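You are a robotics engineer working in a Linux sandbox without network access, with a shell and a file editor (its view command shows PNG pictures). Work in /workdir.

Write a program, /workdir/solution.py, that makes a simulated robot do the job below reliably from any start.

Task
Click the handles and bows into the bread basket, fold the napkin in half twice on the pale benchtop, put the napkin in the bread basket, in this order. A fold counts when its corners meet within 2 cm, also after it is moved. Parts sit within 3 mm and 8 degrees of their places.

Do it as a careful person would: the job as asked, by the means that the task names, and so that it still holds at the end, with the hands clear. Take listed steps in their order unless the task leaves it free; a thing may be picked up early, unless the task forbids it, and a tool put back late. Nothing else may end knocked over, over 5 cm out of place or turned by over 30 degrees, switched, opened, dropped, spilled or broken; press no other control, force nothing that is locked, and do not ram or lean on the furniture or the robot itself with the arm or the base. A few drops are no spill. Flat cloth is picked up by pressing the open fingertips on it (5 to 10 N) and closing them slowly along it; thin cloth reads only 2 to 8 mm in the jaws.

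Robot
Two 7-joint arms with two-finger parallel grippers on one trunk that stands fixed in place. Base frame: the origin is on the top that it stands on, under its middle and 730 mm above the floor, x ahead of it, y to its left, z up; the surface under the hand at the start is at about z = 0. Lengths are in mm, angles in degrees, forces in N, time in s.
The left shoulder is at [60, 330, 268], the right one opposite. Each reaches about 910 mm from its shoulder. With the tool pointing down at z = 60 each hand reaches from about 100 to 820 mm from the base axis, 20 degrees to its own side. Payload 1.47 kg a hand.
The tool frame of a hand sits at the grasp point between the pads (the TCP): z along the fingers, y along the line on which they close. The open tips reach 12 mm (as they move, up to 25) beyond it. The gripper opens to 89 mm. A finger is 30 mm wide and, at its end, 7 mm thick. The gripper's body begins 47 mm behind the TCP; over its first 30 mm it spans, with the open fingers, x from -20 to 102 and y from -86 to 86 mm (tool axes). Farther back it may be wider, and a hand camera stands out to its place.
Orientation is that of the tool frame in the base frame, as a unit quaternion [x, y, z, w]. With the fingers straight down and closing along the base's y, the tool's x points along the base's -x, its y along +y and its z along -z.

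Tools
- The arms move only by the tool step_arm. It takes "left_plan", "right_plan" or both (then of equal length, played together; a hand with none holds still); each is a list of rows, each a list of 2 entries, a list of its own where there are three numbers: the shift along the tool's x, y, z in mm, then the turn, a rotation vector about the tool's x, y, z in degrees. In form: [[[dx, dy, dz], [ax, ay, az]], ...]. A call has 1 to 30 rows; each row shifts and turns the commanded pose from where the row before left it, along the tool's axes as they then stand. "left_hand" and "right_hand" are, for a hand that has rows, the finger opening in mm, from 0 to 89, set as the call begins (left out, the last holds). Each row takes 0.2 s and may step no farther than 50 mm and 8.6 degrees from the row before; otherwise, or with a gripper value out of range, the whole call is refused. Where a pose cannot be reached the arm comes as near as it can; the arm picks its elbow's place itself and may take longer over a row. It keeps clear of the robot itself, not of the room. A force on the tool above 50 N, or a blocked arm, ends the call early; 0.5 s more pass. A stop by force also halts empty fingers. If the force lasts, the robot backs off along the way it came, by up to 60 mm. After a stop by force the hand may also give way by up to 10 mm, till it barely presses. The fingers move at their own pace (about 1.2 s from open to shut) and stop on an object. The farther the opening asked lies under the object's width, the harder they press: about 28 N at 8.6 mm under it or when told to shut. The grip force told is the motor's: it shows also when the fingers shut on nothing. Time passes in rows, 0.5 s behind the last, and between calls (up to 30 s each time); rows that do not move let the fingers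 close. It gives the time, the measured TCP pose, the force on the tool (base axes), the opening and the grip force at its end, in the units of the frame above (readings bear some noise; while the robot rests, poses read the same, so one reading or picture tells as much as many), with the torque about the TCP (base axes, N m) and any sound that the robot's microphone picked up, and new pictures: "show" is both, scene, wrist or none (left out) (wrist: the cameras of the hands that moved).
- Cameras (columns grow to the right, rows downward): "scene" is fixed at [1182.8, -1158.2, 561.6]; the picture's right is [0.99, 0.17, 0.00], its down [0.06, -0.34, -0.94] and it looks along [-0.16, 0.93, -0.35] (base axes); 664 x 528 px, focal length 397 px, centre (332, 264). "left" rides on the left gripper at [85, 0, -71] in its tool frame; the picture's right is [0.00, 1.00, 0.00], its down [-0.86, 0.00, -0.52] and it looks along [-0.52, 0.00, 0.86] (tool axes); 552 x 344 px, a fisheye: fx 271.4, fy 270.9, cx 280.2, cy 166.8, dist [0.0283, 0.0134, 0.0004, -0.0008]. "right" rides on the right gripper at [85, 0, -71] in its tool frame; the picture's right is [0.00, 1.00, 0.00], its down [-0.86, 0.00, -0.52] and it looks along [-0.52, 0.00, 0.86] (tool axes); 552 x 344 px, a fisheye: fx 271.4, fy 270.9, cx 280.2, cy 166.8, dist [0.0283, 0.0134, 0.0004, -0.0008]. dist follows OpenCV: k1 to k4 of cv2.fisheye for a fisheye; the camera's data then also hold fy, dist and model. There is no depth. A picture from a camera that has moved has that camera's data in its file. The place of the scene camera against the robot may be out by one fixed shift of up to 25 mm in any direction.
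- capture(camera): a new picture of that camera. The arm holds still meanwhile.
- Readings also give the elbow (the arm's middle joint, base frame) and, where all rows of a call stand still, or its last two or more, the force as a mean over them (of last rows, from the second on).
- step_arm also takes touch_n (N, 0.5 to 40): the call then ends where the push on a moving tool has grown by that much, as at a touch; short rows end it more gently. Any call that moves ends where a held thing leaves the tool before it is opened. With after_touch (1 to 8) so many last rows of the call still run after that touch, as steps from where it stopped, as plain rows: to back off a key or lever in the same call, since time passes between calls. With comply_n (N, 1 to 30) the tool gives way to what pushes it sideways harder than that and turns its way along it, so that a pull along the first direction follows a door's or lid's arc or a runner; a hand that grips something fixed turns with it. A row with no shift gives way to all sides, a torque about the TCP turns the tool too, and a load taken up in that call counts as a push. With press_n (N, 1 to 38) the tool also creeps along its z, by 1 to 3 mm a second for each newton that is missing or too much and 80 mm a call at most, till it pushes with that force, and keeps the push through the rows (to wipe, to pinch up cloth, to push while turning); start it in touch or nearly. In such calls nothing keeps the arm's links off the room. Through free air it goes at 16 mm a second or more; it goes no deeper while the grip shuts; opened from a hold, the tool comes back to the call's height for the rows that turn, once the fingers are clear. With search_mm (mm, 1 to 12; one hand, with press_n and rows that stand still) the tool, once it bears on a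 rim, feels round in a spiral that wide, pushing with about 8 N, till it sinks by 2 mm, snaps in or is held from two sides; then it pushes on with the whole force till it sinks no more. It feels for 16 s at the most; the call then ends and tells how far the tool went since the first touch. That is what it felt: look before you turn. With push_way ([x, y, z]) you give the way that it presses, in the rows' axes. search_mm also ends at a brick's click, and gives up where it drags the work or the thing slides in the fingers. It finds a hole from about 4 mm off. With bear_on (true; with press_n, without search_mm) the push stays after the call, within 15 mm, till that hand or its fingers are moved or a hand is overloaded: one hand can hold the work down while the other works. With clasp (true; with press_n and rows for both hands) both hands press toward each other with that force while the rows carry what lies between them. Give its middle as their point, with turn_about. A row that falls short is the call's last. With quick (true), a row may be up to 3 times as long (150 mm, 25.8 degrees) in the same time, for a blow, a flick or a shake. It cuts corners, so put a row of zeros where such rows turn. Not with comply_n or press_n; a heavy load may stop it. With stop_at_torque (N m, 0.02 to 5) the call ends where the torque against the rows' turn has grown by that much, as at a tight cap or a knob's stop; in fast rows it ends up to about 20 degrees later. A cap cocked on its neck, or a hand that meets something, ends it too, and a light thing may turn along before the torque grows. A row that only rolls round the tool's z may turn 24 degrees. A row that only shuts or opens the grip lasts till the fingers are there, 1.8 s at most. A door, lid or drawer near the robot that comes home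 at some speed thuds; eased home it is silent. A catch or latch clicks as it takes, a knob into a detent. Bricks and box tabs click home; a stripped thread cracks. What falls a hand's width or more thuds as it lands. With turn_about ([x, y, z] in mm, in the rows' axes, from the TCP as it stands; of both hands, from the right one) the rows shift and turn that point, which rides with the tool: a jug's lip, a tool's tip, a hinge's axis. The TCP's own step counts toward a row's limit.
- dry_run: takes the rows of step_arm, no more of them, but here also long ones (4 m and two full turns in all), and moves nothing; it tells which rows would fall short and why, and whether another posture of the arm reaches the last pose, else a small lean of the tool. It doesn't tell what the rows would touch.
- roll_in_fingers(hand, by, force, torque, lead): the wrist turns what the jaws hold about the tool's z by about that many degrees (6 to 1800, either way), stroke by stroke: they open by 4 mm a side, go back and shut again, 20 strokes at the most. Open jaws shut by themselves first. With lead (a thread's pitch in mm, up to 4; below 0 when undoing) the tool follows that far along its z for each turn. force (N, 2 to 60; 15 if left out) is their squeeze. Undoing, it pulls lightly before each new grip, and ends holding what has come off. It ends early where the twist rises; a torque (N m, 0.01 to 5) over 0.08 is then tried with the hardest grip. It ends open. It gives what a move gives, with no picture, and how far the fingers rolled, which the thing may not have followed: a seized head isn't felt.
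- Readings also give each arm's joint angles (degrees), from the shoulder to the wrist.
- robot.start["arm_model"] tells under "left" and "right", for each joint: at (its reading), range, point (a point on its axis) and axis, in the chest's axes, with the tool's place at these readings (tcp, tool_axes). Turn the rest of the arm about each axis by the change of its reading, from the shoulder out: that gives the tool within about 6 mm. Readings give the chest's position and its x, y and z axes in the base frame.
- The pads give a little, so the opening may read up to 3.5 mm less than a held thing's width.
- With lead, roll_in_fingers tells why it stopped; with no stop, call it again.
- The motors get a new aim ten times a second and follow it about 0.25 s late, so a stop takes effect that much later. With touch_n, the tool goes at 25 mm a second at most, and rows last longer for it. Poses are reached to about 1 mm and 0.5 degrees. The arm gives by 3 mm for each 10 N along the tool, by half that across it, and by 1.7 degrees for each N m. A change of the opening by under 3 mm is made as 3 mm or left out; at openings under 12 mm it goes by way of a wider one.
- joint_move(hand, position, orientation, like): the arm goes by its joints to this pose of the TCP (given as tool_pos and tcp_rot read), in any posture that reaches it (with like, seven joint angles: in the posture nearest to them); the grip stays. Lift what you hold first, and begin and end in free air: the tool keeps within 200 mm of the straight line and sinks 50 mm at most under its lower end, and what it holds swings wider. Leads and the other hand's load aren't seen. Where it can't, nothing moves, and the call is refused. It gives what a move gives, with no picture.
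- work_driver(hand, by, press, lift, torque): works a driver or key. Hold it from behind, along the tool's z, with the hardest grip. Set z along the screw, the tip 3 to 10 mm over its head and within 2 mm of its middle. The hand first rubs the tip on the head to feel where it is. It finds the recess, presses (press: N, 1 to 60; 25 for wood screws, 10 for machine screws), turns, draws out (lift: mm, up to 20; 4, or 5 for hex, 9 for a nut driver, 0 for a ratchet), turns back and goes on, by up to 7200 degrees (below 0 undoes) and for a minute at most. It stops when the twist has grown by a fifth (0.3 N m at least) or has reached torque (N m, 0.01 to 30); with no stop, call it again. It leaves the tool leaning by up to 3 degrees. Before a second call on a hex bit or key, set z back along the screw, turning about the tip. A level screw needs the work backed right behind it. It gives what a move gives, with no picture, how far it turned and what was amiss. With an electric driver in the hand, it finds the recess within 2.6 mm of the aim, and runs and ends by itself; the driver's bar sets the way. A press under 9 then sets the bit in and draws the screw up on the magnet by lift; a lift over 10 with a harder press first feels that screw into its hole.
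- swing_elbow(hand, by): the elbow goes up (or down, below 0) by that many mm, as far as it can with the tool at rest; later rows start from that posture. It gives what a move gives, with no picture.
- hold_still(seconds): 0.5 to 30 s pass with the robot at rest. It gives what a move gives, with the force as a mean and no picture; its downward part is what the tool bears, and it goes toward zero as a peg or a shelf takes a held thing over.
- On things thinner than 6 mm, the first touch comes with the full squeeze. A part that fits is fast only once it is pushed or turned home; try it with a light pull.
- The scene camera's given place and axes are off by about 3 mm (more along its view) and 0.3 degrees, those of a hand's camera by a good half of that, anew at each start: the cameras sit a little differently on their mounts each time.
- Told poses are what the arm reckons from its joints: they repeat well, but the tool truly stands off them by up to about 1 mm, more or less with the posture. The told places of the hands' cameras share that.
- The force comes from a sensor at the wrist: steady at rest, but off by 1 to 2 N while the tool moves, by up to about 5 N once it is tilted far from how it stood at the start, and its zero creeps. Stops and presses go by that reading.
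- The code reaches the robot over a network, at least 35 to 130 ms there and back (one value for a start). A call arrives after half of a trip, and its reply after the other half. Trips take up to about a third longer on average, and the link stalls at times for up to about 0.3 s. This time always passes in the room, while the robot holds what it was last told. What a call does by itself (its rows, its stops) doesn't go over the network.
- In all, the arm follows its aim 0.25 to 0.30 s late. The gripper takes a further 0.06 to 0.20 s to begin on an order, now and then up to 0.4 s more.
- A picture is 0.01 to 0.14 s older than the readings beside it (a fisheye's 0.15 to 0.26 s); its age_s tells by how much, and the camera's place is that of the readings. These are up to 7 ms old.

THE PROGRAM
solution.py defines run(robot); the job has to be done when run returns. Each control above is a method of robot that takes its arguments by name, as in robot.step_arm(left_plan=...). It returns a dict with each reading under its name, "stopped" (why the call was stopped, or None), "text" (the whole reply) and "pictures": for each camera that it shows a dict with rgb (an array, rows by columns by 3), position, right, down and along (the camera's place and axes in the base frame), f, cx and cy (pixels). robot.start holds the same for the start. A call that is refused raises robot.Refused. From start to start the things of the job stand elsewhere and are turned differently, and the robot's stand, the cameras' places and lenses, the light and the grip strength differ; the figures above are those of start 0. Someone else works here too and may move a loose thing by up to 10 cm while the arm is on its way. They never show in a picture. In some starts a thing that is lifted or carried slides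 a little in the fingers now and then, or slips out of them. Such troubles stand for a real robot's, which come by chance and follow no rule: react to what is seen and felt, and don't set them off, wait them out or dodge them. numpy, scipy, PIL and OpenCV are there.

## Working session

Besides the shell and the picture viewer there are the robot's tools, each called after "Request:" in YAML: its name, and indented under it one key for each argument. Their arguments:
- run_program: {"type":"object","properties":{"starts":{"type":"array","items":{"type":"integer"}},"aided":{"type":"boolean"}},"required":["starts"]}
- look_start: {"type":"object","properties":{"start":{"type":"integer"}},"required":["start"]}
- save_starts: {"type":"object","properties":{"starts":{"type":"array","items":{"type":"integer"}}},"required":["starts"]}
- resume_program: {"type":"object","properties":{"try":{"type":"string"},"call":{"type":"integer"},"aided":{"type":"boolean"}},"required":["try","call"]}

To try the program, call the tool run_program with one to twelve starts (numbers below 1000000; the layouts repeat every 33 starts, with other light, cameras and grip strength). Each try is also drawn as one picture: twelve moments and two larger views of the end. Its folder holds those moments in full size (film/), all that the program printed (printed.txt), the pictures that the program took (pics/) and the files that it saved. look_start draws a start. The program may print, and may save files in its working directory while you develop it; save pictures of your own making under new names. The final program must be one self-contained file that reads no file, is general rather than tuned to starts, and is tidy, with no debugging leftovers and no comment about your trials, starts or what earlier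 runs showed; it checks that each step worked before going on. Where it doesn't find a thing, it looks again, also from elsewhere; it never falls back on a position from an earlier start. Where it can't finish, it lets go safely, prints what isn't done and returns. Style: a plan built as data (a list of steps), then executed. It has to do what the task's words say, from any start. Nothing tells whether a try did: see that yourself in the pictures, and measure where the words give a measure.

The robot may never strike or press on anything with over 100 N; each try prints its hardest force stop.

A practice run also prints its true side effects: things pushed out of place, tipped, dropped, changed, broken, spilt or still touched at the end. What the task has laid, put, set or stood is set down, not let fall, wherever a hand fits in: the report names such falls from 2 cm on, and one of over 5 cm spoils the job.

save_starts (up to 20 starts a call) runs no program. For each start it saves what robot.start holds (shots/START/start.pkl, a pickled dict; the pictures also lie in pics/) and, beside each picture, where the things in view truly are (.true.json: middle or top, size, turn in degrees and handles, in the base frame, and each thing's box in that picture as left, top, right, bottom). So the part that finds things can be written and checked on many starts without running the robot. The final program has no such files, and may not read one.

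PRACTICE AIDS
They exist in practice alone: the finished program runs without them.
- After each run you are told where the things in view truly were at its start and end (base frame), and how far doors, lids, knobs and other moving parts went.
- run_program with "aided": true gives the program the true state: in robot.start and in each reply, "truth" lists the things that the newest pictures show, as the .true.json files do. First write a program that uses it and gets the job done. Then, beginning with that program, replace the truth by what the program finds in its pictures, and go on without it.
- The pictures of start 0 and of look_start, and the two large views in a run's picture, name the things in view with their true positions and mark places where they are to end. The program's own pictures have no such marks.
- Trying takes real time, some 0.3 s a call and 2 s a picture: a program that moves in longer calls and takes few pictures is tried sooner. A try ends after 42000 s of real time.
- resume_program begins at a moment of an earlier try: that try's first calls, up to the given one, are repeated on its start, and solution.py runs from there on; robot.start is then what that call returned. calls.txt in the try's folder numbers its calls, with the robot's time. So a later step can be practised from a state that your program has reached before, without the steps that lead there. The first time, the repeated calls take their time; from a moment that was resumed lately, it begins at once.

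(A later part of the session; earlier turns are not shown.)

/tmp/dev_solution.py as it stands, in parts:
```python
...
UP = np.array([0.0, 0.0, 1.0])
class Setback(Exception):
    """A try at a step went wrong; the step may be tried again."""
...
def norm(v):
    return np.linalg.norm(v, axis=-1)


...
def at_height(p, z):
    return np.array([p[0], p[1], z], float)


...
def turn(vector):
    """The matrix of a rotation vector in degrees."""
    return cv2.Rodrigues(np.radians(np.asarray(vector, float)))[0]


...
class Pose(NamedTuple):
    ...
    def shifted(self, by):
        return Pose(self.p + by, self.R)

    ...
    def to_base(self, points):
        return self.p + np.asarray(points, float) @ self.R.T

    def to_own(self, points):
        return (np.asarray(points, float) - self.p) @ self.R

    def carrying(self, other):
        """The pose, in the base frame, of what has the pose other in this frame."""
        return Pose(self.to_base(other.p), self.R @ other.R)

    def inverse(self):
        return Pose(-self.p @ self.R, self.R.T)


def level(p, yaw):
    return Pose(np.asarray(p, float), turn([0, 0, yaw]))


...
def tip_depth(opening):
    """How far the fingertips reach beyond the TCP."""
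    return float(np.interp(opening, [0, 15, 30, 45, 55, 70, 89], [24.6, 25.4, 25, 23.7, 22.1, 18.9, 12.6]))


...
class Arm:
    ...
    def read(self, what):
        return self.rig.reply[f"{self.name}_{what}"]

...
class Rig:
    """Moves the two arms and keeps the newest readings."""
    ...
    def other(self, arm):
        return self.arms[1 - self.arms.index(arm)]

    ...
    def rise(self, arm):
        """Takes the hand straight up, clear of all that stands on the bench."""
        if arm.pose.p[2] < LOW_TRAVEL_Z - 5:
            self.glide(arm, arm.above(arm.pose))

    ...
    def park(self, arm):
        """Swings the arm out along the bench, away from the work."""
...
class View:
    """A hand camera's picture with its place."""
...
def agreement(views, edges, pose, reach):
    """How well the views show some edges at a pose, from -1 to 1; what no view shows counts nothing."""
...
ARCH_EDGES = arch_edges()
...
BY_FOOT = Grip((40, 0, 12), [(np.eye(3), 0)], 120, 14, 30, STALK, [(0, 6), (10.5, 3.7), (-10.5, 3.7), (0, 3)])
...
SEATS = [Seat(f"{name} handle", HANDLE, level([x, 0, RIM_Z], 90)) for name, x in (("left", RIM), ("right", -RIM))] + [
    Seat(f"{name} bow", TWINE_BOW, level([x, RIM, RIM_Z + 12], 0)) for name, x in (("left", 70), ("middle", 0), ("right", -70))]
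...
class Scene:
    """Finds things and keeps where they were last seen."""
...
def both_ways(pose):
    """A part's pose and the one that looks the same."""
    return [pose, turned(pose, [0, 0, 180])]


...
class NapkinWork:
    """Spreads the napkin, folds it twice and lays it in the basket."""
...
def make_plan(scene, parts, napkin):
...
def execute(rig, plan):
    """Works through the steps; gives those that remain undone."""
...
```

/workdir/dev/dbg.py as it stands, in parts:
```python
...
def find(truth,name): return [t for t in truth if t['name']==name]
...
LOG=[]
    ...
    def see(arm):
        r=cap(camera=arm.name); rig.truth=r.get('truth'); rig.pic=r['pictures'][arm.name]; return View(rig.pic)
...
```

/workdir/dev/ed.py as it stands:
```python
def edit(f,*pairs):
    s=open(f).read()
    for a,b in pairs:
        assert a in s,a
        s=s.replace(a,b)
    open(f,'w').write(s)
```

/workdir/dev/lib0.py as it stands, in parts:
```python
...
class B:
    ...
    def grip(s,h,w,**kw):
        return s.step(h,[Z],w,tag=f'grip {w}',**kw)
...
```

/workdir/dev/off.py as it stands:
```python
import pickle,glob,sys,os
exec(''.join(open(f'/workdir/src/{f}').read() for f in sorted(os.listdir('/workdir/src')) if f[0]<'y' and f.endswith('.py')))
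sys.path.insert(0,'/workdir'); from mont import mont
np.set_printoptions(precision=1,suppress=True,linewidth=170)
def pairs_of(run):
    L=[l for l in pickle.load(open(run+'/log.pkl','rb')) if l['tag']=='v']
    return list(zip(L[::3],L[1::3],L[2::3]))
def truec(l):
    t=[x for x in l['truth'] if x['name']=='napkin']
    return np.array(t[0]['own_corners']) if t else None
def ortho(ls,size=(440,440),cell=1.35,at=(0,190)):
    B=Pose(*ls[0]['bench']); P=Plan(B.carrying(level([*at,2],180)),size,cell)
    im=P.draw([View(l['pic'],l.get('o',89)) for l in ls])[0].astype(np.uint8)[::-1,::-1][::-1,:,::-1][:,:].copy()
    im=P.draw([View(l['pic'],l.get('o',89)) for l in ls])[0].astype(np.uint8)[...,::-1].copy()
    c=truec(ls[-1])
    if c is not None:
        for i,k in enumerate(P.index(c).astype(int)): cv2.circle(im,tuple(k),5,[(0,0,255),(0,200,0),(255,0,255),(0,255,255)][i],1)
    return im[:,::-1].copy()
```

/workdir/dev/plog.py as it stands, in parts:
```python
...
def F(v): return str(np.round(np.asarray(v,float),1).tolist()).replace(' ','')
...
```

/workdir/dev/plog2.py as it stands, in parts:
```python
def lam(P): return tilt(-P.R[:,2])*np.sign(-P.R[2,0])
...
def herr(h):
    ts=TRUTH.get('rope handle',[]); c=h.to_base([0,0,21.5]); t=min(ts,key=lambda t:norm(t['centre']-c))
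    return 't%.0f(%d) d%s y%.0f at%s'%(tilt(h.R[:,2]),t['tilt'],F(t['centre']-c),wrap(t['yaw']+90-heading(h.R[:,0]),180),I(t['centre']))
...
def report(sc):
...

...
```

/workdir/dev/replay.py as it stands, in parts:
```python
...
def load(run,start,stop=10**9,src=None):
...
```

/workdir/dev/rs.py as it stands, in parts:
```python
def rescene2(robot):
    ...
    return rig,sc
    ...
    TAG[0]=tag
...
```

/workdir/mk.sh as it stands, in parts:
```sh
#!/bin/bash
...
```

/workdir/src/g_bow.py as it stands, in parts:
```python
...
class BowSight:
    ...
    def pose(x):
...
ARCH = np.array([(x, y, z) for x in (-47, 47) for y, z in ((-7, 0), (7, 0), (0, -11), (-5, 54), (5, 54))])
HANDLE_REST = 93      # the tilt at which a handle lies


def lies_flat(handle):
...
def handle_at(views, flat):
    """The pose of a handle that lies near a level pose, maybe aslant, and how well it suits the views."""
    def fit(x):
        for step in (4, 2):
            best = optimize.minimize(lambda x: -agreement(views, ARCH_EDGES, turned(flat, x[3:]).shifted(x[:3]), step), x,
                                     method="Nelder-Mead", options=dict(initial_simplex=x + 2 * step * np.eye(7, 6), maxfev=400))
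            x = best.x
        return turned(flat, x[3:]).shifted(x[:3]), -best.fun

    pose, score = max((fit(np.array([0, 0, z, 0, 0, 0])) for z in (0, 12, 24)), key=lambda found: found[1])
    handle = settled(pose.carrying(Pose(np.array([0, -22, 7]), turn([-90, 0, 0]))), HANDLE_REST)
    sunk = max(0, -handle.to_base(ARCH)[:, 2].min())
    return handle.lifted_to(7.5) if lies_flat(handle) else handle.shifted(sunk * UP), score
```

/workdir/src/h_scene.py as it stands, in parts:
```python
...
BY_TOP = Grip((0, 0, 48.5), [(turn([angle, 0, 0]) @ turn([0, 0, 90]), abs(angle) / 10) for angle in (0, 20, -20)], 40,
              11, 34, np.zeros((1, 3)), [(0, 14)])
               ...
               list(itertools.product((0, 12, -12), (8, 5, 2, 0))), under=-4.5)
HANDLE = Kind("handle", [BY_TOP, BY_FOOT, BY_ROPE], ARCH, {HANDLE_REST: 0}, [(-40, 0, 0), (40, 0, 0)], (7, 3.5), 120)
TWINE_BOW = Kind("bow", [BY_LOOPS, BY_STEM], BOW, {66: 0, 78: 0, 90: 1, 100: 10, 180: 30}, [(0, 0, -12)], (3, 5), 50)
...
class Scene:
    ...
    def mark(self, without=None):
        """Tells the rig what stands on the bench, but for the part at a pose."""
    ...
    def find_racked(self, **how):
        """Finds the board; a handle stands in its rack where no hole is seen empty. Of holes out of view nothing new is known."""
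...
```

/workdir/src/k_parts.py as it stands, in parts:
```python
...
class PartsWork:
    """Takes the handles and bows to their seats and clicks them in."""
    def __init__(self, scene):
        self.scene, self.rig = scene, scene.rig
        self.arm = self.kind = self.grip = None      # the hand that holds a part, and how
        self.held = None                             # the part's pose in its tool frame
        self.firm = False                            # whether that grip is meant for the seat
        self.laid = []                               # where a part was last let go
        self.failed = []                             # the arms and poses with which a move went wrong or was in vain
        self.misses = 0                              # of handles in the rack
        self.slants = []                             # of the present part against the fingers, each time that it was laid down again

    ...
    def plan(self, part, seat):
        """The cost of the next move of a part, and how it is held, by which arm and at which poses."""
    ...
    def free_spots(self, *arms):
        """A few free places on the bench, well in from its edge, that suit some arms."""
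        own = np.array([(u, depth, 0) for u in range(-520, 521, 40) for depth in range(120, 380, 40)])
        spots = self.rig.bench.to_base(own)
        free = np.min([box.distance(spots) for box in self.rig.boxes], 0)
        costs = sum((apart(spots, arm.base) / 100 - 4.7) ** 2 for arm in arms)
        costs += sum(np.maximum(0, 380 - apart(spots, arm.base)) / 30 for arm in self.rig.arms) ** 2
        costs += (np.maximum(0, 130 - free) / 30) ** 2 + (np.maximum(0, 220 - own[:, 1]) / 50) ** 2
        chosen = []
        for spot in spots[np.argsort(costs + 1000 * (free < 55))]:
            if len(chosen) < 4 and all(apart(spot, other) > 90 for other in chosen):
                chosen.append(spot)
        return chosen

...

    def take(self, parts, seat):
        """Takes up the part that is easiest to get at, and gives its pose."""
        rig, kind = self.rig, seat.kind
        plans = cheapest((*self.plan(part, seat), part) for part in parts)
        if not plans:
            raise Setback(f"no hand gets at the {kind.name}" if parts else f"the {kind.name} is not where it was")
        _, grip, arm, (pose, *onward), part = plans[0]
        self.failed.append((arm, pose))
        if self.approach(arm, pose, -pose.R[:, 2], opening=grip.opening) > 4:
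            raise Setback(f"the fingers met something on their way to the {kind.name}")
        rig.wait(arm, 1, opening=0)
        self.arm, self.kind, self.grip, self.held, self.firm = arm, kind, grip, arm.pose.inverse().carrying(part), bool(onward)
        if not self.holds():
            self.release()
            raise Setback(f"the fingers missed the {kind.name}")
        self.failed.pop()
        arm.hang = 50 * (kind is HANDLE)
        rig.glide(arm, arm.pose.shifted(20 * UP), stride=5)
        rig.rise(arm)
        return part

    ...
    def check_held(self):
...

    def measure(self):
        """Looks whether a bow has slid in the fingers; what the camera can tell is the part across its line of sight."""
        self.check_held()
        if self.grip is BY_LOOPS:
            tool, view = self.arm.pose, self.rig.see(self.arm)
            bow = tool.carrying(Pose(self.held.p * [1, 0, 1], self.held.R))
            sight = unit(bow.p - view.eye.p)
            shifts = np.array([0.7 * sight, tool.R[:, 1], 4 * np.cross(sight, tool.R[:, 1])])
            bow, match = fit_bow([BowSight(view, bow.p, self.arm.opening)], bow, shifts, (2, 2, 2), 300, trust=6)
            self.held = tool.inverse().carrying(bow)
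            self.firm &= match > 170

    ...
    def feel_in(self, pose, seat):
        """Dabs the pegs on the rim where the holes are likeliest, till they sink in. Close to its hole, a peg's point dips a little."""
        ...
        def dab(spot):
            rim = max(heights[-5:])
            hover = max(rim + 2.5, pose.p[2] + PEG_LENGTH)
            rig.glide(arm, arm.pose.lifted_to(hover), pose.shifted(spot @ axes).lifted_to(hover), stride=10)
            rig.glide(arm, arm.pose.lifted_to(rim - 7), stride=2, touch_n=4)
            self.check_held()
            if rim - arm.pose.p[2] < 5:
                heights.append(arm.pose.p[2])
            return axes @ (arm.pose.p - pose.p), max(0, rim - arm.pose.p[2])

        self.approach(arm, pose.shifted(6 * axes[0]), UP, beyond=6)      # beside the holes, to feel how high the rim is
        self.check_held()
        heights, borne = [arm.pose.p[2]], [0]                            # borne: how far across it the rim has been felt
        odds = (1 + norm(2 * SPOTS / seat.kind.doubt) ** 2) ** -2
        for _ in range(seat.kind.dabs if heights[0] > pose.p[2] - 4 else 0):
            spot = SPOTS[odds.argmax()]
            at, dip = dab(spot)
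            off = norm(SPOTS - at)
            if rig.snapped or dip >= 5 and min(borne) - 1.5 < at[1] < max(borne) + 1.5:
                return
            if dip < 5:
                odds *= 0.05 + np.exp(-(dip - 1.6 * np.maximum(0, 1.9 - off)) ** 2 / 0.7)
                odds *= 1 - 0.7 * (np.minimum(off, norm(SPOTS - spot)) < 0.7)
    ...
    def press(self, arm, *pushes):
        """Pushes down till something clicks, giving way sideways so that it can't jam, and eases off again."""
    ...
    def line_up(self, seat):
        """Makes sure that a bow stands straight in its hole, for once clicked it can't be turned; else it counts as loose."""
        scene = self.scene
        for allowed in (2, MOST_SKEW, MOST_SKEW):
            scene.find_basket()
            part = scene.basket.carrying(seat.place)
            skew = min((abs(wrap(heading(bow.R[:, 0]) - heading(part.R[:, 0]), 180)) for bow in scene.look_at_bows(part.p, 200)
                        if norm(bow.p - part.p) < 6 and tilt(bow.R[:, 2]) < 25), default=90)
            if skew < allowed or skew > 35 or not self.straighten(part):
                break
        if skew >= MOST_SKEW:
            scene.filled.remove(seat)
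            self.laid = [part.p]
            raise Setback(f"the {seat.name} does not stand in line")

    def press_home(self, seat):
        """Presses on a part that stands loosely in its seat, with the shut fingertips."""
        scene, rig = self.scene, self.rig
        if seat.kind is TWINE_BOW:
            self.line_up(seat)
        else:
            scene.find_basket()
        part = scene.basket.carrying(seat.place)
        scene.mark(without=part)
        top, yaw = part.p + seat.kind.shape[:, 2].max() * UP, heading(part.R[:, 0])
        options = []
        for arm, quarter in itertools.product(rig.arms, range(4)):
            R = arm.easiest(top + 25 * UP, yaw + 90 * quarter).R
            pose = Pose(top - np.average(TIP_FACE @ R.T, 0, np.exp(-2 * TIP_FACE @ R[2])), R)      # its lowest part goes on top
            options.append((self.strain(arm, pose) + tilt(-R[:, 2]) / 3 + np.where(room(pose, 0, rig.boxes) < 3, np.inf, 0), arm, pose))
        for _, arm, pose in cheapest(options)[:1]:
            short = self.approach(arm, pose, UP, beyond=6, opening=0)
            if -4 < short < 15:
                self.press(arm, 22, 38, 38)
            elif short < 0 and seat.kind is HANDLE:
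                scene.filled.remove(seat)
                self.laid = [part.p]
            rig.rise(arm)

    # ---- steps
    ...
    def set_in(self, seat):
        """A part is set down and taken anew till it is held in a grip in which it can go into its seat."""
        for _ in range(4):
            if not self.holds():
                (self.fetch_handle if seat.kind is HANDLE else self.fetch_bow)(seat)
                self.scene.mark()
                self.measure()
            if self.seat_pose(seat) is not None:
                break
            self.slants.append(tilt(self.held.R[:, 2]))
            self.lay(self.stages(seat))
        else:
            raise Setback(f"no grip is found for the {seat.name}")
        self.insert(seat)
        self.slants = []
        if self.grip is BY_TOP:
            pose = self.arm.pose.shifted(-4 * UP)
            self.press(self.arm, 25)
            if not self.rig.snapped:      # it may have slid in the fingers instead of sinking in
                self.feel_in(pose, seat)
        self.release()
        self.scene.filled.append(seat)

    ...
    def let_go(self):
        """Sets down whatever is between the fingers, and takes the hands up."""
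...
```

Request:
resume_program:
  try: "121_start155"
  call: 345
  aided: true

```text
start 155: the program ran to its end; ended at 566 s after 26 calls; force stops 0; side effects: none; picture: runs/122_start155/film.png
truly, at the start (base frame, mm): rope handle middle [681.0, -418.0, 44.0], turned 108.0 degrees; rope handle middle [666.0, -370.0, 44.0], turned 108.0 degrees; twine bow middle [699.0, -315.0, 19.0], turned 93.0 degrees; twine bow middle [644.0, -182.0, 19.0], turned 1.0 degrees; twine bow middle [540.0, -223.0, 14.0], turned -81.0 degrees; napkin middle [355.0, -200.0, 14.0], its own corners [[485.0, -141.0, 1.0], [439.0, -181.0, 1.0], [195.0, -230.0, 1.0], [393.0, -236.0, 1.0]], 27% lying open; pale benchtop top [276.0, -247.0, 0.0], turned 135.0 degrees; bread basket top [187.0, 103.0, 5.0], turned 135.0 degrees; handle board middle [648.0, -313.0, 11.0], turned 108.0 degrees; bread basket middle [187.0, 103.0, 23.0], turned 135.0 degrees; wound flower pot middle [283.0, -657.0, 38.0], turned 135.0 degrees
truly, at the end (base frame, mm): rope handle middle [681.0, -418.0, 44.0], turned 108.0 degrees; rope handle middle [41.0, 233.0, 7.0], turned -93.0 degrees; twine bow middle [699.0, -315.0, 19.0], turned 93.0 degrees; twine bow middle [644.0, -182.0, 19.0], turned 1.0 degrees; twine bow middle [540.0, -223.0, 14.0], turned -81.0 degrees; napkin middle [355.0, -200.0, 14.0], its own corners [[485.0, -141.0, 1.0], [439.0, -181.0, 1.0], [195.0, -230.0, 1.0], [393.0, -236.0, 1.0]], 27% lying open; pale benchtop top [276.0, -247.0, 0.0], turned 135.0 degrees; bread basket top [181.0, 111.0, 5.0], turned 135.0 degrees; bread basket middle [181.0, 111.0, 23.0], turned 135.0 degrees; handle board middle [648.0, -313.0, 11.0], turned 108.0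 degrees; lantern foot middle [389.0, -764.0, 83.0], turned 135.0 degrees; wound flower pot middle [283.0, -657.0, 38.0], turned 135.0 degrees; dyed twine ball middle [432.0, -891.0, 34.0], turned -5.0 degrees
```

Request:
resume_program:
  try: "121_start125"
  call: 377
  aided: true

```text
start 125: the program ran to its end; ended at 594 s after 26 calls; force stops 0; side effects: none; picture: runs/123_start125/film.png
truly, at the start (base frame, mm): rope handle middle [748.0, -373.0, 44.0], turned 137.0 degrees; rope handle middle [711.0, -339.0, 44.0], turned 137.0 degrees; twine bow middle [551.0, -219.0, 16.0], turned 137.0 degrees; twine bow middle [694.0, -302.0, 19.0], turned 51.0 degrees; twine bow middle [622.0, -150.0, 14.0], turned -175.0 degrees; napkin middle [284.0, -130.0, 11.0], its own corners [[433.0, -96.0, 1.0], [372.0, -124.0, 1.0], [117.0, -152.0, 1.0], [305.0, -188.0, 1.0]], 27% lying open; pale benchtop top [276.0, -247.0, 0.0], turned 135.0 degrees; bread basket top [187.0, 103.0, 5.0], turned 135.0 degrees; bread basket middle [187.0, 103.0, 23.0], turned 135.0 degrees; handle board middle [667.0, -299.0, 11.0], turned 137.0 degrees
truly, at the end (base frame, mm): rope handle middle [748.0, -373.0, 44.0], turned 137.0 degrees; rope handle middle [635.0, -403.0, 7.0], turned 48.0 degrees; twine bow middle [551.0, -219.0, 16.0], turned 137.0 degrees; twine bow middle [694.0, -302.0, 19.0], turned 51.0 degrees; twine bow middle [622.0, -150.0, 14.0], turned -175.0 degrees; napkin middle [284.0, -130.0, 11.0], its own corners [[433.0, -96.0, 1.0], [372.0, -124.0, 1.0], [117.0, -152.0, 1.0], [305.0, -188.0, 1.0]], 27% lying open; pale benchtop top [276.0, -247.0, 0.0], turned 135.0 degrees; bread basket top [187.0, 104.0, 5.0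], turned 135.0 degrees; bread basket middle [187.0, 104.0, 23.0], turned 135.0 degrees; lantern foot middle [389.0, -764.0, 83.0], turned 135.0 degrees; handle board middle [667.0, -299.0, 11.0], turned 137.0 degrees; wound flower pot middle [283.0, -657.0, 38.0], turned 135.0 degrees; dyed twine ball middle [432.0, -891.0, 34.0], turned -5.0 degrees
```

```bash
cd /workdir; cat runs/122_start155/log.txt runs/123_start125/log.txt
```

```text
held 536.4 basket [320.3,214.0] 0.0 ['[-727.6,20.5,44.0]y-27t0', '[130.8,2.1,79.0]y15t3'] [(13.7, '[95.5,40.7,76.8]')]
released 541.8 basket [320.3,214.0] 0.0 ['[-727.6,20.5,44.0]y-27t0', '[185.3,12.7,7.0]y-48t93'] [(29.6, '[77.5,40.7,190.5]')]
end 566.1 basket [320.3,214.0] 0.0 ['[-727.6,20.5,44.0]y-27t0', '[185.3,12.7,7.0]y-48t93'] [(0.0, '[15.4,29.4,212.7]')]
cpu 1
held 566.5 basket [311.1,214.7] 0.0 ['[-734.0,-59.4,44.0]y2t0', '[-675.3,41.7,7.0]y-87t93'] [(0.0, '[92.3,-38.7,63.4]')]
released 571.8 basket [311.1,214.7] 0.0 ['[-734.0,-59.4,44.0]y2t0', '[-675.3,41.7,7.0]y-87t93'] [(30.1, '[73.8,-38.3,190.9]')]
end 593.8 basket [311.1,214.7] 0.0 ['[-734.0,-59.4,44.0]y2t0', '[-675.3,41.7,7.0]y-87t93'] [(0.0, '[-771.5,195.4,279.9]')]
cpu 1
```

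```bash
cd /workdir && python3 - <<'E'
import pickle,cv2,numpy as np
L=pickle.load(open('runs/122_start155/log.pkl','rb')); print([l['tag'] for l in L])
cv2.imwrite('/tmp/o.png',np.hstack([L[0]['pic']['rgb'],L[1]['pic']['rgb']])[...,::-1])
E
```

```text
['held', 'released', 'released', 'released', 'stand', 'stand', 'stand', 'end']
```

View /tmp/o.png

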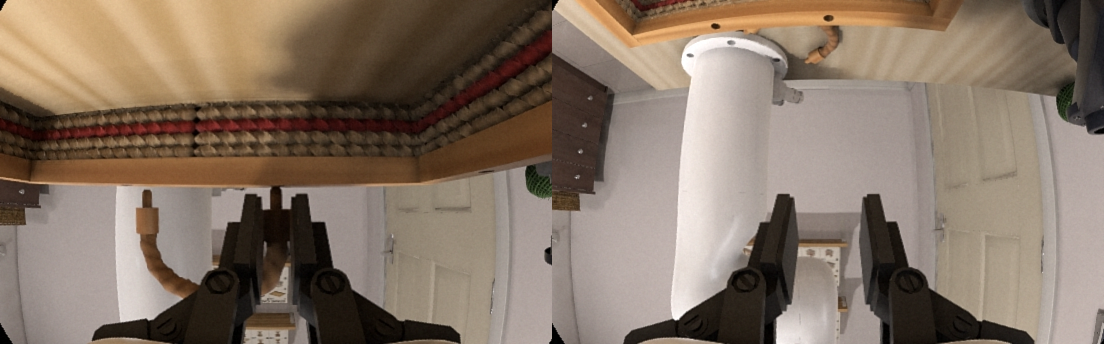

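```bash
cd /workdir && cat > /tmp/dr.py <<'E'
exec(open('/workdir/dev/off.py').read())
L=pickle.load(open('runs/122_start155/log.pkl','rb')); l=L[0]; tool=Pose(*l['tool']); v=View(l['pic'],l['o'])
b=[t for t in l['truth'] if t['name']=='bread basket' and 'centre' in t][0]; K=level(at_height(b['centre'],0),b['yaw'])
ONSIDE=Pose(np.array([0, -22, 7]), turn([-90, 0, 0]))
for part in both_ways(K.carrying(SEATS[0].place)):
  for aside in (10.5,-10.5):
    g=tool.to_base([aside,0,tip_depth(14)-3.7]); h=part.shifted(g-part.to_base(BY_FOOT.point))
    sc=[agreement([v],ARCH_EDGES,h.carrying(level([40,0,0],a)).carrying(level([-40,0,0],0)).carrying(ONSIDE.inverse()),1.5) for a in range(-40,41,2)]
    print(K.to_own(h.p),aside,-40+2*np.argmax(sc),(100*np.array(sc)).round().astype(int).tolist())
print([t for t in l['truth'] if t['name']=='rope handle'][1])
E
python3 /tmp/dr.py; grep -l "take foot" runs/10[0-9]*/log.txt runs/09*/log.txt | while read f; do d=$(dirname $f); [ -f $d/log.pkl ] && ls -la $d/log.pkl; done
```

```text
[105.3   0.9  42.9] 10.5 16 [0, 0, -2, -2, -2, -2, -2, -1, -1, -1, -4, -4, -3, -2, 0, 0, 1, 1, -1, 0, -1, 1, 1, 0, 0, 3, 6, 10, 13, 1, -2, -2, -5, -1, -4, 0, 1, 1, 1, 1, 1]
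[118.8   1.   59. ] -10.5 14 [6, 5, 5, 4, 4, 4, 4, 3, 3, 3, 2, 2, 1, 1, 1, 0, 1, -1, -3, -6, -8, -9, -8, -5, -2, 3, 21, 33, 22, 9, 6, 0, -2, 0, 2, 3, 4, 4, 4, 4, 4]
[105.3  80.9  42.9] 10.5 38 [1, 1, 0, 0, 2, 1, 1, 1, 1, 1, 0, -1, 1, 1, 1, 0, 0, 1, 0, 0, 1, 0, 0, 0, 0, 1, 1, 1, 1, -1, -1, 2, 1, 2, 3, 3, 2, 2, 3, 3, 1]
[118.8  81.   59. ] -10.5 -26 [1, 1, 1, 0, 0, 2, 0, 4, 2, 2, 2, 1, 1, 2, 1, 0, 1, 0, 1, 0, 0, 0, 0, 0, 0, 0, 0, 1, 0, 0, 1, 1, 1, 0, 0, 0, 0, -1, -1, -1, -1]
{'name': 'rope handle', 'centre': [87.0, 202.0, 79.0], 'size': [14.0, 94.0, 65.0], 'yaw': 150.0, 'tilt': 3, 'foot_top_z': [46.0, 112.0]}
```

```bash
cd /workdir && cp -r src /tmp/src21 && python3 - <<'E'
exec(open('dev/ed.py').read())
edit('src/g_bow.py',
('HANDLE_REST = 93      # the tilt at which a handle lies\n','HANDLE_REST = 93      # the tilt at which a handle lies\nON_ITS_SIDE = Pose(np.array([0, -22, 7]), turn([-90, 0, 0]))      # a handle, in the frame of its edges\n'),
('pose.carrying(Pose(np.array([0, -22, 7]), turn([-90, 0, 0])))','pose.carrying(ON_ITS_SIDE)'),
('''handle.shifted(sunk * UP), score
''','''handle.shifted(sunk * UP), score


def swung(handle, angle):
    return handle.carrying(level([40, 0, 0], angle)).carrying(level([-40, 0, 0], 0))


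def swing_of(view, handle):
    """How far a handle has swung from a pose about the foot that it is held by; zero unless the view shows it clearly."""
    scores = {angle: agreement([view], ARCH_EDGES, swung(handle, angle).carrying(ON_ITS_SIDE.inverse()), 1.5) for angle in range(-40, 41)}
    angle = max(scores, key=scores.get)
    return angle if abs(angle) > 3 and scores[angle] > max(0.18, scores[0] + 0.1) else 0
'''))
edit('src/h_scene.py',('(7, 3.5), 120)','(7, 3.5), 30)'))
edit('src/k_parts.py',
('''        self.laid = []                               # where a part was last let go
''','''        self.laid = []                               # where a part was last let go
        self.standing = []                           # the pose of a handle that was let go in its seat and would not click
'''),
('''    def take(self, parts, seat):''','''    def take(self, parts, seat, wider=0):'''),
('opening=grip.opening) > 4:','opening=grip.opening + wider) > 4:'),
('''    def measure(self):''','''    def check_steady(self):
        self.check_held()
        angle = self.grip is BY_FOOT and swing_of(self.rig.see(self.arm), self.arm.pose.carrying(self.held))
        if angle:
            self.held = swung(self.held, angle)
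            raise Setback("the handle has swung in the fingers")

    def measure(self):'''),
('''stride=2, touch_n=4)
            self.check_held()''','''stride=2, touch_n=4)
            self.check_steady()'''),
('''        self.check_held()
        heights, borne''','''        self.check_steady()
        heights, borne'''),
('if heights[0] > pose.p[2] - 4 else 0):','if -4 < heights[0] - pose.p[2] < 15 else 0):'),
('''            if -4 < short < 15:
                self.press(arm, 22, 38, 38)
            elif short < 0 and seat.kind is HANDLE:
                scene.filled.remove(seat)
                self.laid = [part.p]
            rig.rise(arm)
''','''            if -4 < short < (2.5 if seat.kind is HANDLE else 8):
                self.press(arm, 22, 38, 38)
            rig.rise(arm)
        if seat.kind is HANDLE and not rig.snapped:
            scene.filled.remove(seat)
            self.laid, self.standing = [part.p], [part]
'''),
('''        scene = self.scene
        if not self.laid:
            scene.find_racked(''','''        scene = self.scene
        if self.standing:
            self.take([self.standing.pop()], seat, wider=40)
            self.laid = []
            return
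        if not self.laid:
            scene.find_racked('''),
('''            pose = self.arm.pose.shifted(-4 * UP)
            self.press(self.arm, 25)
            if not self.rig.snapped:      # it may have slid in the fingers instead of sinking in
                self.feel_in(pose, seat)
''','''            height = self.arm.pose.p[2]
            self.press(self.arm, 25)
            if not self.rig.snapped and self.arm.pose.p[2] < height - 6:
                self.firm = False
                raise Setback(f"the {seat.name} has given way beside its holes")
'''))
E
grep -h -A1 "^   dabs" runs/1[01]*/log.txt runs/121*/log.txt | grep -v "^--" | paste - - | grep "pressed 25 [0-9]* False" | sed 's/basket.*pressed/pressed/' | awk '{print $3, $(NF-8), $NF}' | tr '\n' ';'; echo; grep -h -B1 "^   dabs.*o [34][0-9]" runs/10[5-7]*/log.txt runs/119*/log.txt runs/121*/log.txt | grep -v "^--" | paste - - | awk '{printf "%.0f:%s ", $4,$8}' | fold -w 200
cat > dev/r2.py <<'E'
@logged
def run(robot):
    rig,sc=rescene2(robot); W=PartsWork(sc); arm=rig.arms[1]; rig.other(arm).parked=True; sc.filled.append(SEATS[0]); sc.racked=[]; sc.mark()
    W.arm,W.grip,W.kind,W.held=arm,BY_TOP,HANDLE,level([0,0,0],0); arm.hang=50
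    def own(tag):
        TAG[0]=tag; rig.see(arm); T=rig.truth+robot.capture(camera='scene')['truth']; t=min(find(T,'rope handle'),key=lambda t:norm(t['centre']-arm.pose.p))
        print(tag,rig.reply['t'],'o',arm.opening,'tool',F(rig.bench.to_own(arm.pose.p)),'l%.0f'%lam(arm.pose),'h',F(arm.pose.to_own(t['centre'])),'z',t['centre'][2],'tilt',t['tilt'])
    own('start'); c=rig.call
    def call(control,**a):
        r=c(control,**a); own(control); return r
    rig.call=call
    W.let_go(); rig.park(arm)
E
./mk.sh dev/dbg.py dev/plog.py dev/plog2.py dev/rs.py dev/r2.py
```

```text
5 [-1,2]4.2 0.6;7 [1,1]-2.3 -6.2;4 [-1,-2]4.7 0.7;6 [-0.1,1.9,2.7] 0.8;8 [-1.3,1.5,1.7] 0.9;33 [0.1,-5.1,1.5] 0.4;2 [-0.3,-0.0,2.3] 0.5;38 [-3.0,2.9,3.0] 2.6;1 [-0.1,-0.1,1.2] 0.5;12 [0.2,-1.4,1.7] 0.2;6 [4.1,0.2,1.4] -6.1;100 [-7.0,4.5,7.0] -21.7;26 [2.9,-4.4,20.2] 15.3;4 [-1.1,0.5,2.1] 1.1;
10:1 11:1 11:5 10:3 9:5 8:4 9:5 10:2 10:1 11:3 13:1 10:5 7:12 11:3 0:to 0:to 0:to 11:1 10:1 11:3 9:2 7:4 10:2 9:1 9:2 8:2 7:6 8:3 8:2 8:6 10:4 9:2 9:3 8:7 8:2 7:4 7:2 8:5 8:1 8:2 8:5 7:6 8:4 7:5 9:4 8
:3 8:4 7:4 8:7 8:17 8:6 7:1 10:1 8:3 9:9 9:6 7:3 9:1 8:5 8:3 8:7 8:1 8:9 8:1 8:3 0:to 8:4 8:1 8:1 9:3 10:4 8:1 9:11 9:1 8:2 8:2 8:1 8:5 8:3 9:1 8:2 7:3 8:3 8:3 8:6 7:5 8:3 8:2 8:2 8:4 9:1 10:1 8:5 11:
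4 9:8 9:5 0:to 9:5 8:5 8:1 8:1 9:1 8:1 8:2 9:23 8:1 7:1 8:1 8:4 10:1 7:7 8:1 8:3 9:4 9:8 9:1 8:2 8:1 8:4 9:1 9:1 9:6 9:1 8:1 8:3 0:to 9:1 8:5 8:4 9:4 10:6 8:2 8:3 9:1 7:3 8:2 8:1 checked
```

```bash
cd /workdir && python3 - <<'E'
exec(open('dev/ed.py').read())
edit('src/k_parts.py',
('''            height = self.arm.pose.p[2]
            self.press(self.arm, 25)
            if not self.rig.snapped and self.arm.pose.p[2] < height - 6:
                self.firm = False
                raise Setback(f"the {seat.name} has given way beside its holes")
''','''            self.press(self.arm, 25)
'''))
E
./mk.sh dev/dbg.py dev/plog.py dev/plog2.py dev/rs.py dev/r2.py
```

```text
checked
```

Request:
resume_program:
  try: "121_start136"
  call: 103
  aided: true

```text
start 136: the program ran to its end; ended at 189 s after 36 calls; force stops 0; side effects: bb handle0 on the floor; picture: runs/124_start136/film.png
truly, at the start (base frame, mm): rope handle middle [410.0, -567.0, 44.0], turned 91.0 degrees; rope handle middle [409.0, -517.0, 44.0], turned 91.0 degrees; twine bow middle [339.0, -362.0, 17.0], turned -45.0 degrees; twine bow middle [473.0, -417.0, 19.0], turned -103.0 degrees; twine bow middle [445.0, -322.0, 19.0], turned -47.0 degrees; napkin middle [241.0, -151.0, 15.0], its own corners [[370.0, -219.0, 1.0], [311.0, -204.0, 1.0], [131.0, -47.0, 1.0], [212.0, -187.0, 7.0]], 24% lying open; pale benchtop top [170.0, -120.0, 0.0], turned 90.0 degrees; bread basket top [355.0, 190.0, 5.0], turned 90.0 degrees; handle board middle [408.0, -457.0, 11.0], turned 91.0 degrees; bread basket middle [355.0, 190.0, 23.0], turned 90.0 degrees
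truly, at the end (base frame, mm): rope handle middle [219.0, -1229.0, -723.0], turned -158.0 degrees; rope handle middle [354.0, 306.0, 68.0], turned 90.0 degrees; twine bow middle [339.0, -362.0, 17.0], turned -45.0 degrees; twine bow middle [473.0, -417.0, 19.0], turned -103.0 degrees; twine bow middle [445.0, -322.0, 19.0], turned -47.0 degrees; napkin middle [241.0, -151.0, 15.0], its own corners [[370.0, -219.0, 1.0], [311.0, -204.0, 1.0], [131.0, -47.0, 1.0], [212.0, -187.0, 7.0]], 24% lying open; pale benchtop top [170.0, -120.0, 0.0], turned 90.0 degrees; bread basket top [354.0, 189.0, 5.0], turned 90.0 degrees
```

```bash
cd /workdir && cat runs/124_start136/log.txt
```

```text
start 163.4 o 0.0 tool [191.7,222.1,223.8] l-0 h [-4.1,-0.7,-1.2] z 225.0 tilt 26
joint_move 168.7 o 0.0 tool [-512.3,308.2,240.2] l-28 h [-3.9,-0.1,-1.8] z 240.0 tilt 53
step_arm 170.6 o 0.0 tool [-512.8,307.7,114.3] l-28 h [-3.3,-0.2,-1.4] z 114.0 tilt 53
step_arm 172.4 o 0.0 tool [-512.5,308.3,100.3] l-28 h [-3.8,0.1,-1.7] z 100.0 tilt 53
step_arm 173.6 o 0.0 tool [-512.6,308.1,100.3] l-28 h [-4.1,0.0,-0.7] z 99.0 tilt 54
step_arm 178.8 o 0.0 tool [-530.1,337.0,53.1] l-28 h [-3.2,0.2,-1.6] z 53.0 tilt 56
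    approach l-28 short -40.7 t152
step_arm 180.7 o 34.0 tool [-530.2,337.0,53.4] l-28 h [-21.9,-2.4,-7.7] z 50.0 tilt 77
step_arm 182.5 o 34.0 tool [-540.2,330.8,75.8] l-28 h [671.2,603.6,363.3] z 68.0 tilt 0
step_arm 184.4 o 34.0 tool [-540.4,331.0,189.4] l-28 h [619.0,598.6,469.5] z 68.0 tilt 0
   laid []
joint_move 188.7 o 34.0 tool [-763.8,308.1,280.1] l0 h [313.8,160.2,1001.5] z -723.0 tilt 93
cpu 0
```

```bash
cd /workdir && python3 - <<'E'
import pickle,cv2,numpy as np
L=pickle.load(open('runs/124_start136/log.pkl','rb')); print([l['tag'] for l in L])
I=[L[i]['pic']['rgb'] for i in (0,5,6,7,8,9)]
cv2.imwrite('/tmp/o.png',np.vstack([np.hstack(I[:3]),np.hstack(I[3:])])[...,::-1])
E
```

```text
['start', 'joint_move', 'step_arm', 'step_arm', 'step_arm', 'step_arm', 'step_arm', 'step_arm', 'step_arm', 'joint_move']
```

View /tmp/o.png

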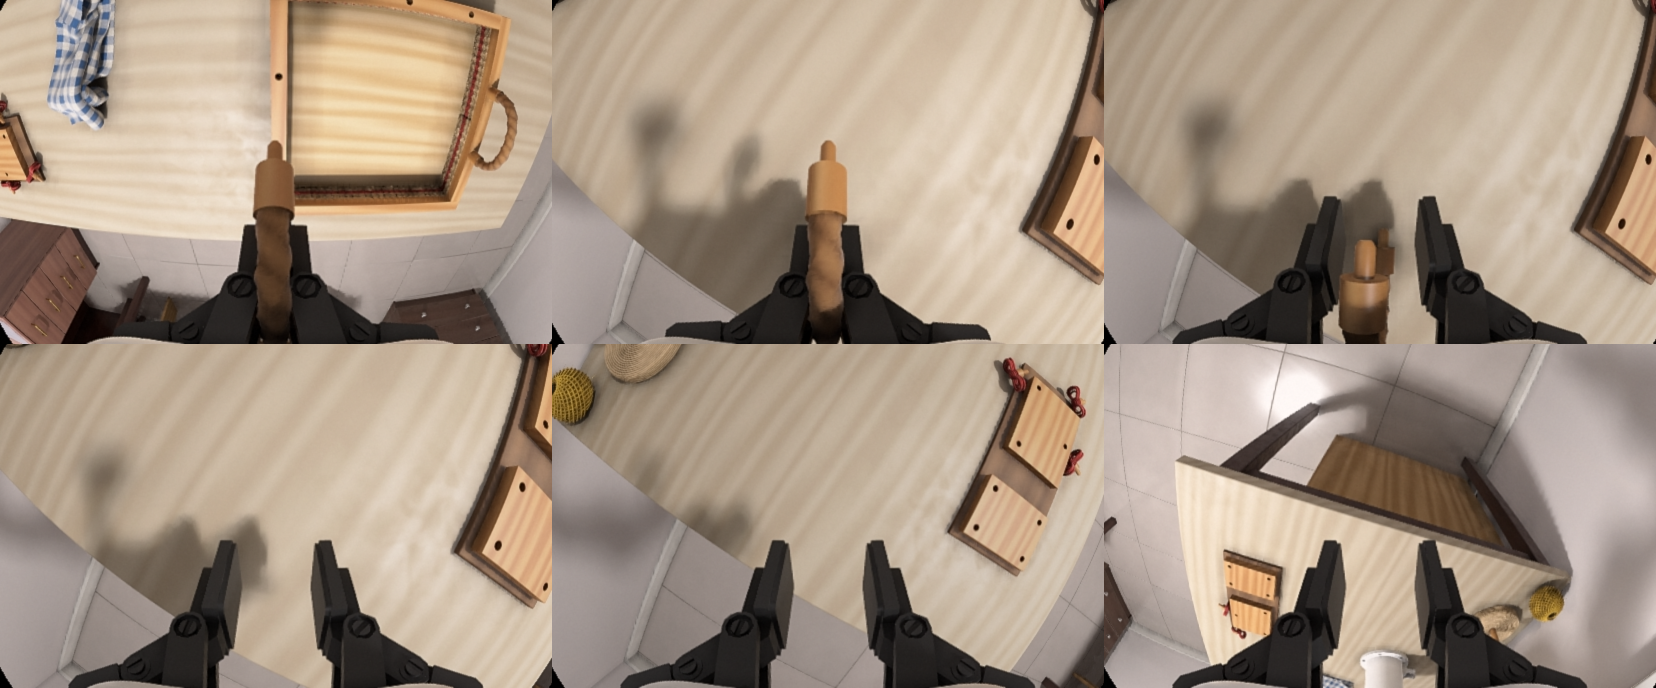

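```bash
cd /workdir && python3 - <<'E'
exec(open('dev/ed.py').read())
edit('src/k_parts.py',('well in from its edge,','well in from its edges,'),('for u in range(-520, 521, 40) for depth in range(120, 380, 40)','for u in range(-440, 441, 40) for depth in range(130, 380, 40)'))
E
cat > dev/p5.py <<'E'
_so=swing_of
def swing_of(v,h):
    a=_so(v,h)
    try:
        if a or len(LOG)%4==0: print('    swing',a,herr(h))
    except Exception as e: print('logerr swing',repr(e))
    return a
@logged
def run(robot):
    rig=Rig(robot); sc=Scene(rig); W=PartsWork(sc); N=NapkinWork(sc); plan=make_plan(sc,W,N); LIMIT[0]=1300
    try: execute(rig,plan[:6]); report(sc)
    except TimeoutError: print('PARTS TIMEOUT'); W.let_go()
E
./mk.sh dev/dbg.py dev/plog.py dev/plog2.py dev/p5.py; (python3 dev/mockparts.py 0 4 17 > /tmp/a.txt 2>&1 &  python3 dev/mockparts.py 14 18 20 > /tmp/b.txt 2>&1; wait); cut -c1-600 /tmp/a.txt /tmp/b.txt
```

```text
checked
  h r t0 l40 1;   h r t93 l3 0;layh [-160.  330.    9.];  h r t93 l-43 1;   b r t52 l-34 1;   b r t90 l-50 1;   b r t180 l30 0;lay t90 z24 [-320.  370.];  b r t90 l-40 1; 0 left 0 t 377 calls 223 cpu 22
  h r t0 l0 1;   h r t93 l-43 1;   b r t90 l-50 1;   b l t103 l25 0;lay t78 z11 [-120.  130.];  b r t66 l-46 1;   b r t90 l20 0;lay t78 z11 [-120.  130.];  b r t66 l-46 1; 4 left 0 t 388 calls 230 cpu 23
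  h l t0 l0 1;   h l t93 l-3 0;layh [-360.  250.    9.];  h l t93 l-43 1;   b l t0 l0 1;   b l t90 l-30 1;   b l t90 l-40 1; 17 left 0 t 339 calls 202 cpu 24
  h r t0 l0 1;   h r t93 l-43 1;   b l t90 l-40 1;   b r t50 l-33 1;   b r t180 l-60 0;lay t90 z23 [-440.  290.];  b r t90 l-60 1; 14 left 0 t 344 calls 205 cpu 21
  h r t0 l0 1;   h r t93 l-7 0;layh [ 80. 130.   9.];  h r t93 l-43 1;   b l t90 l-20 0;lay t78 z11 [ 80. 130.];  b r t66 l-46 1;   b r t90 l-30 0;lay t90 z11 [ 80. 130.];  b r t90 l-60 1;   b r t90 l20 0;lay t66 z14 [ 80. 130.];  b r t66 l-46 1; 18 left 0 t 458 calls 269 cpu 32
  h r t0 l20 1;   h r t93 l-53 1;   b r t0 l20 1;   b r t49 l20 1;   b r t98 l-49 1; 20 left 0 t 315 calls 188 cpu 26
```

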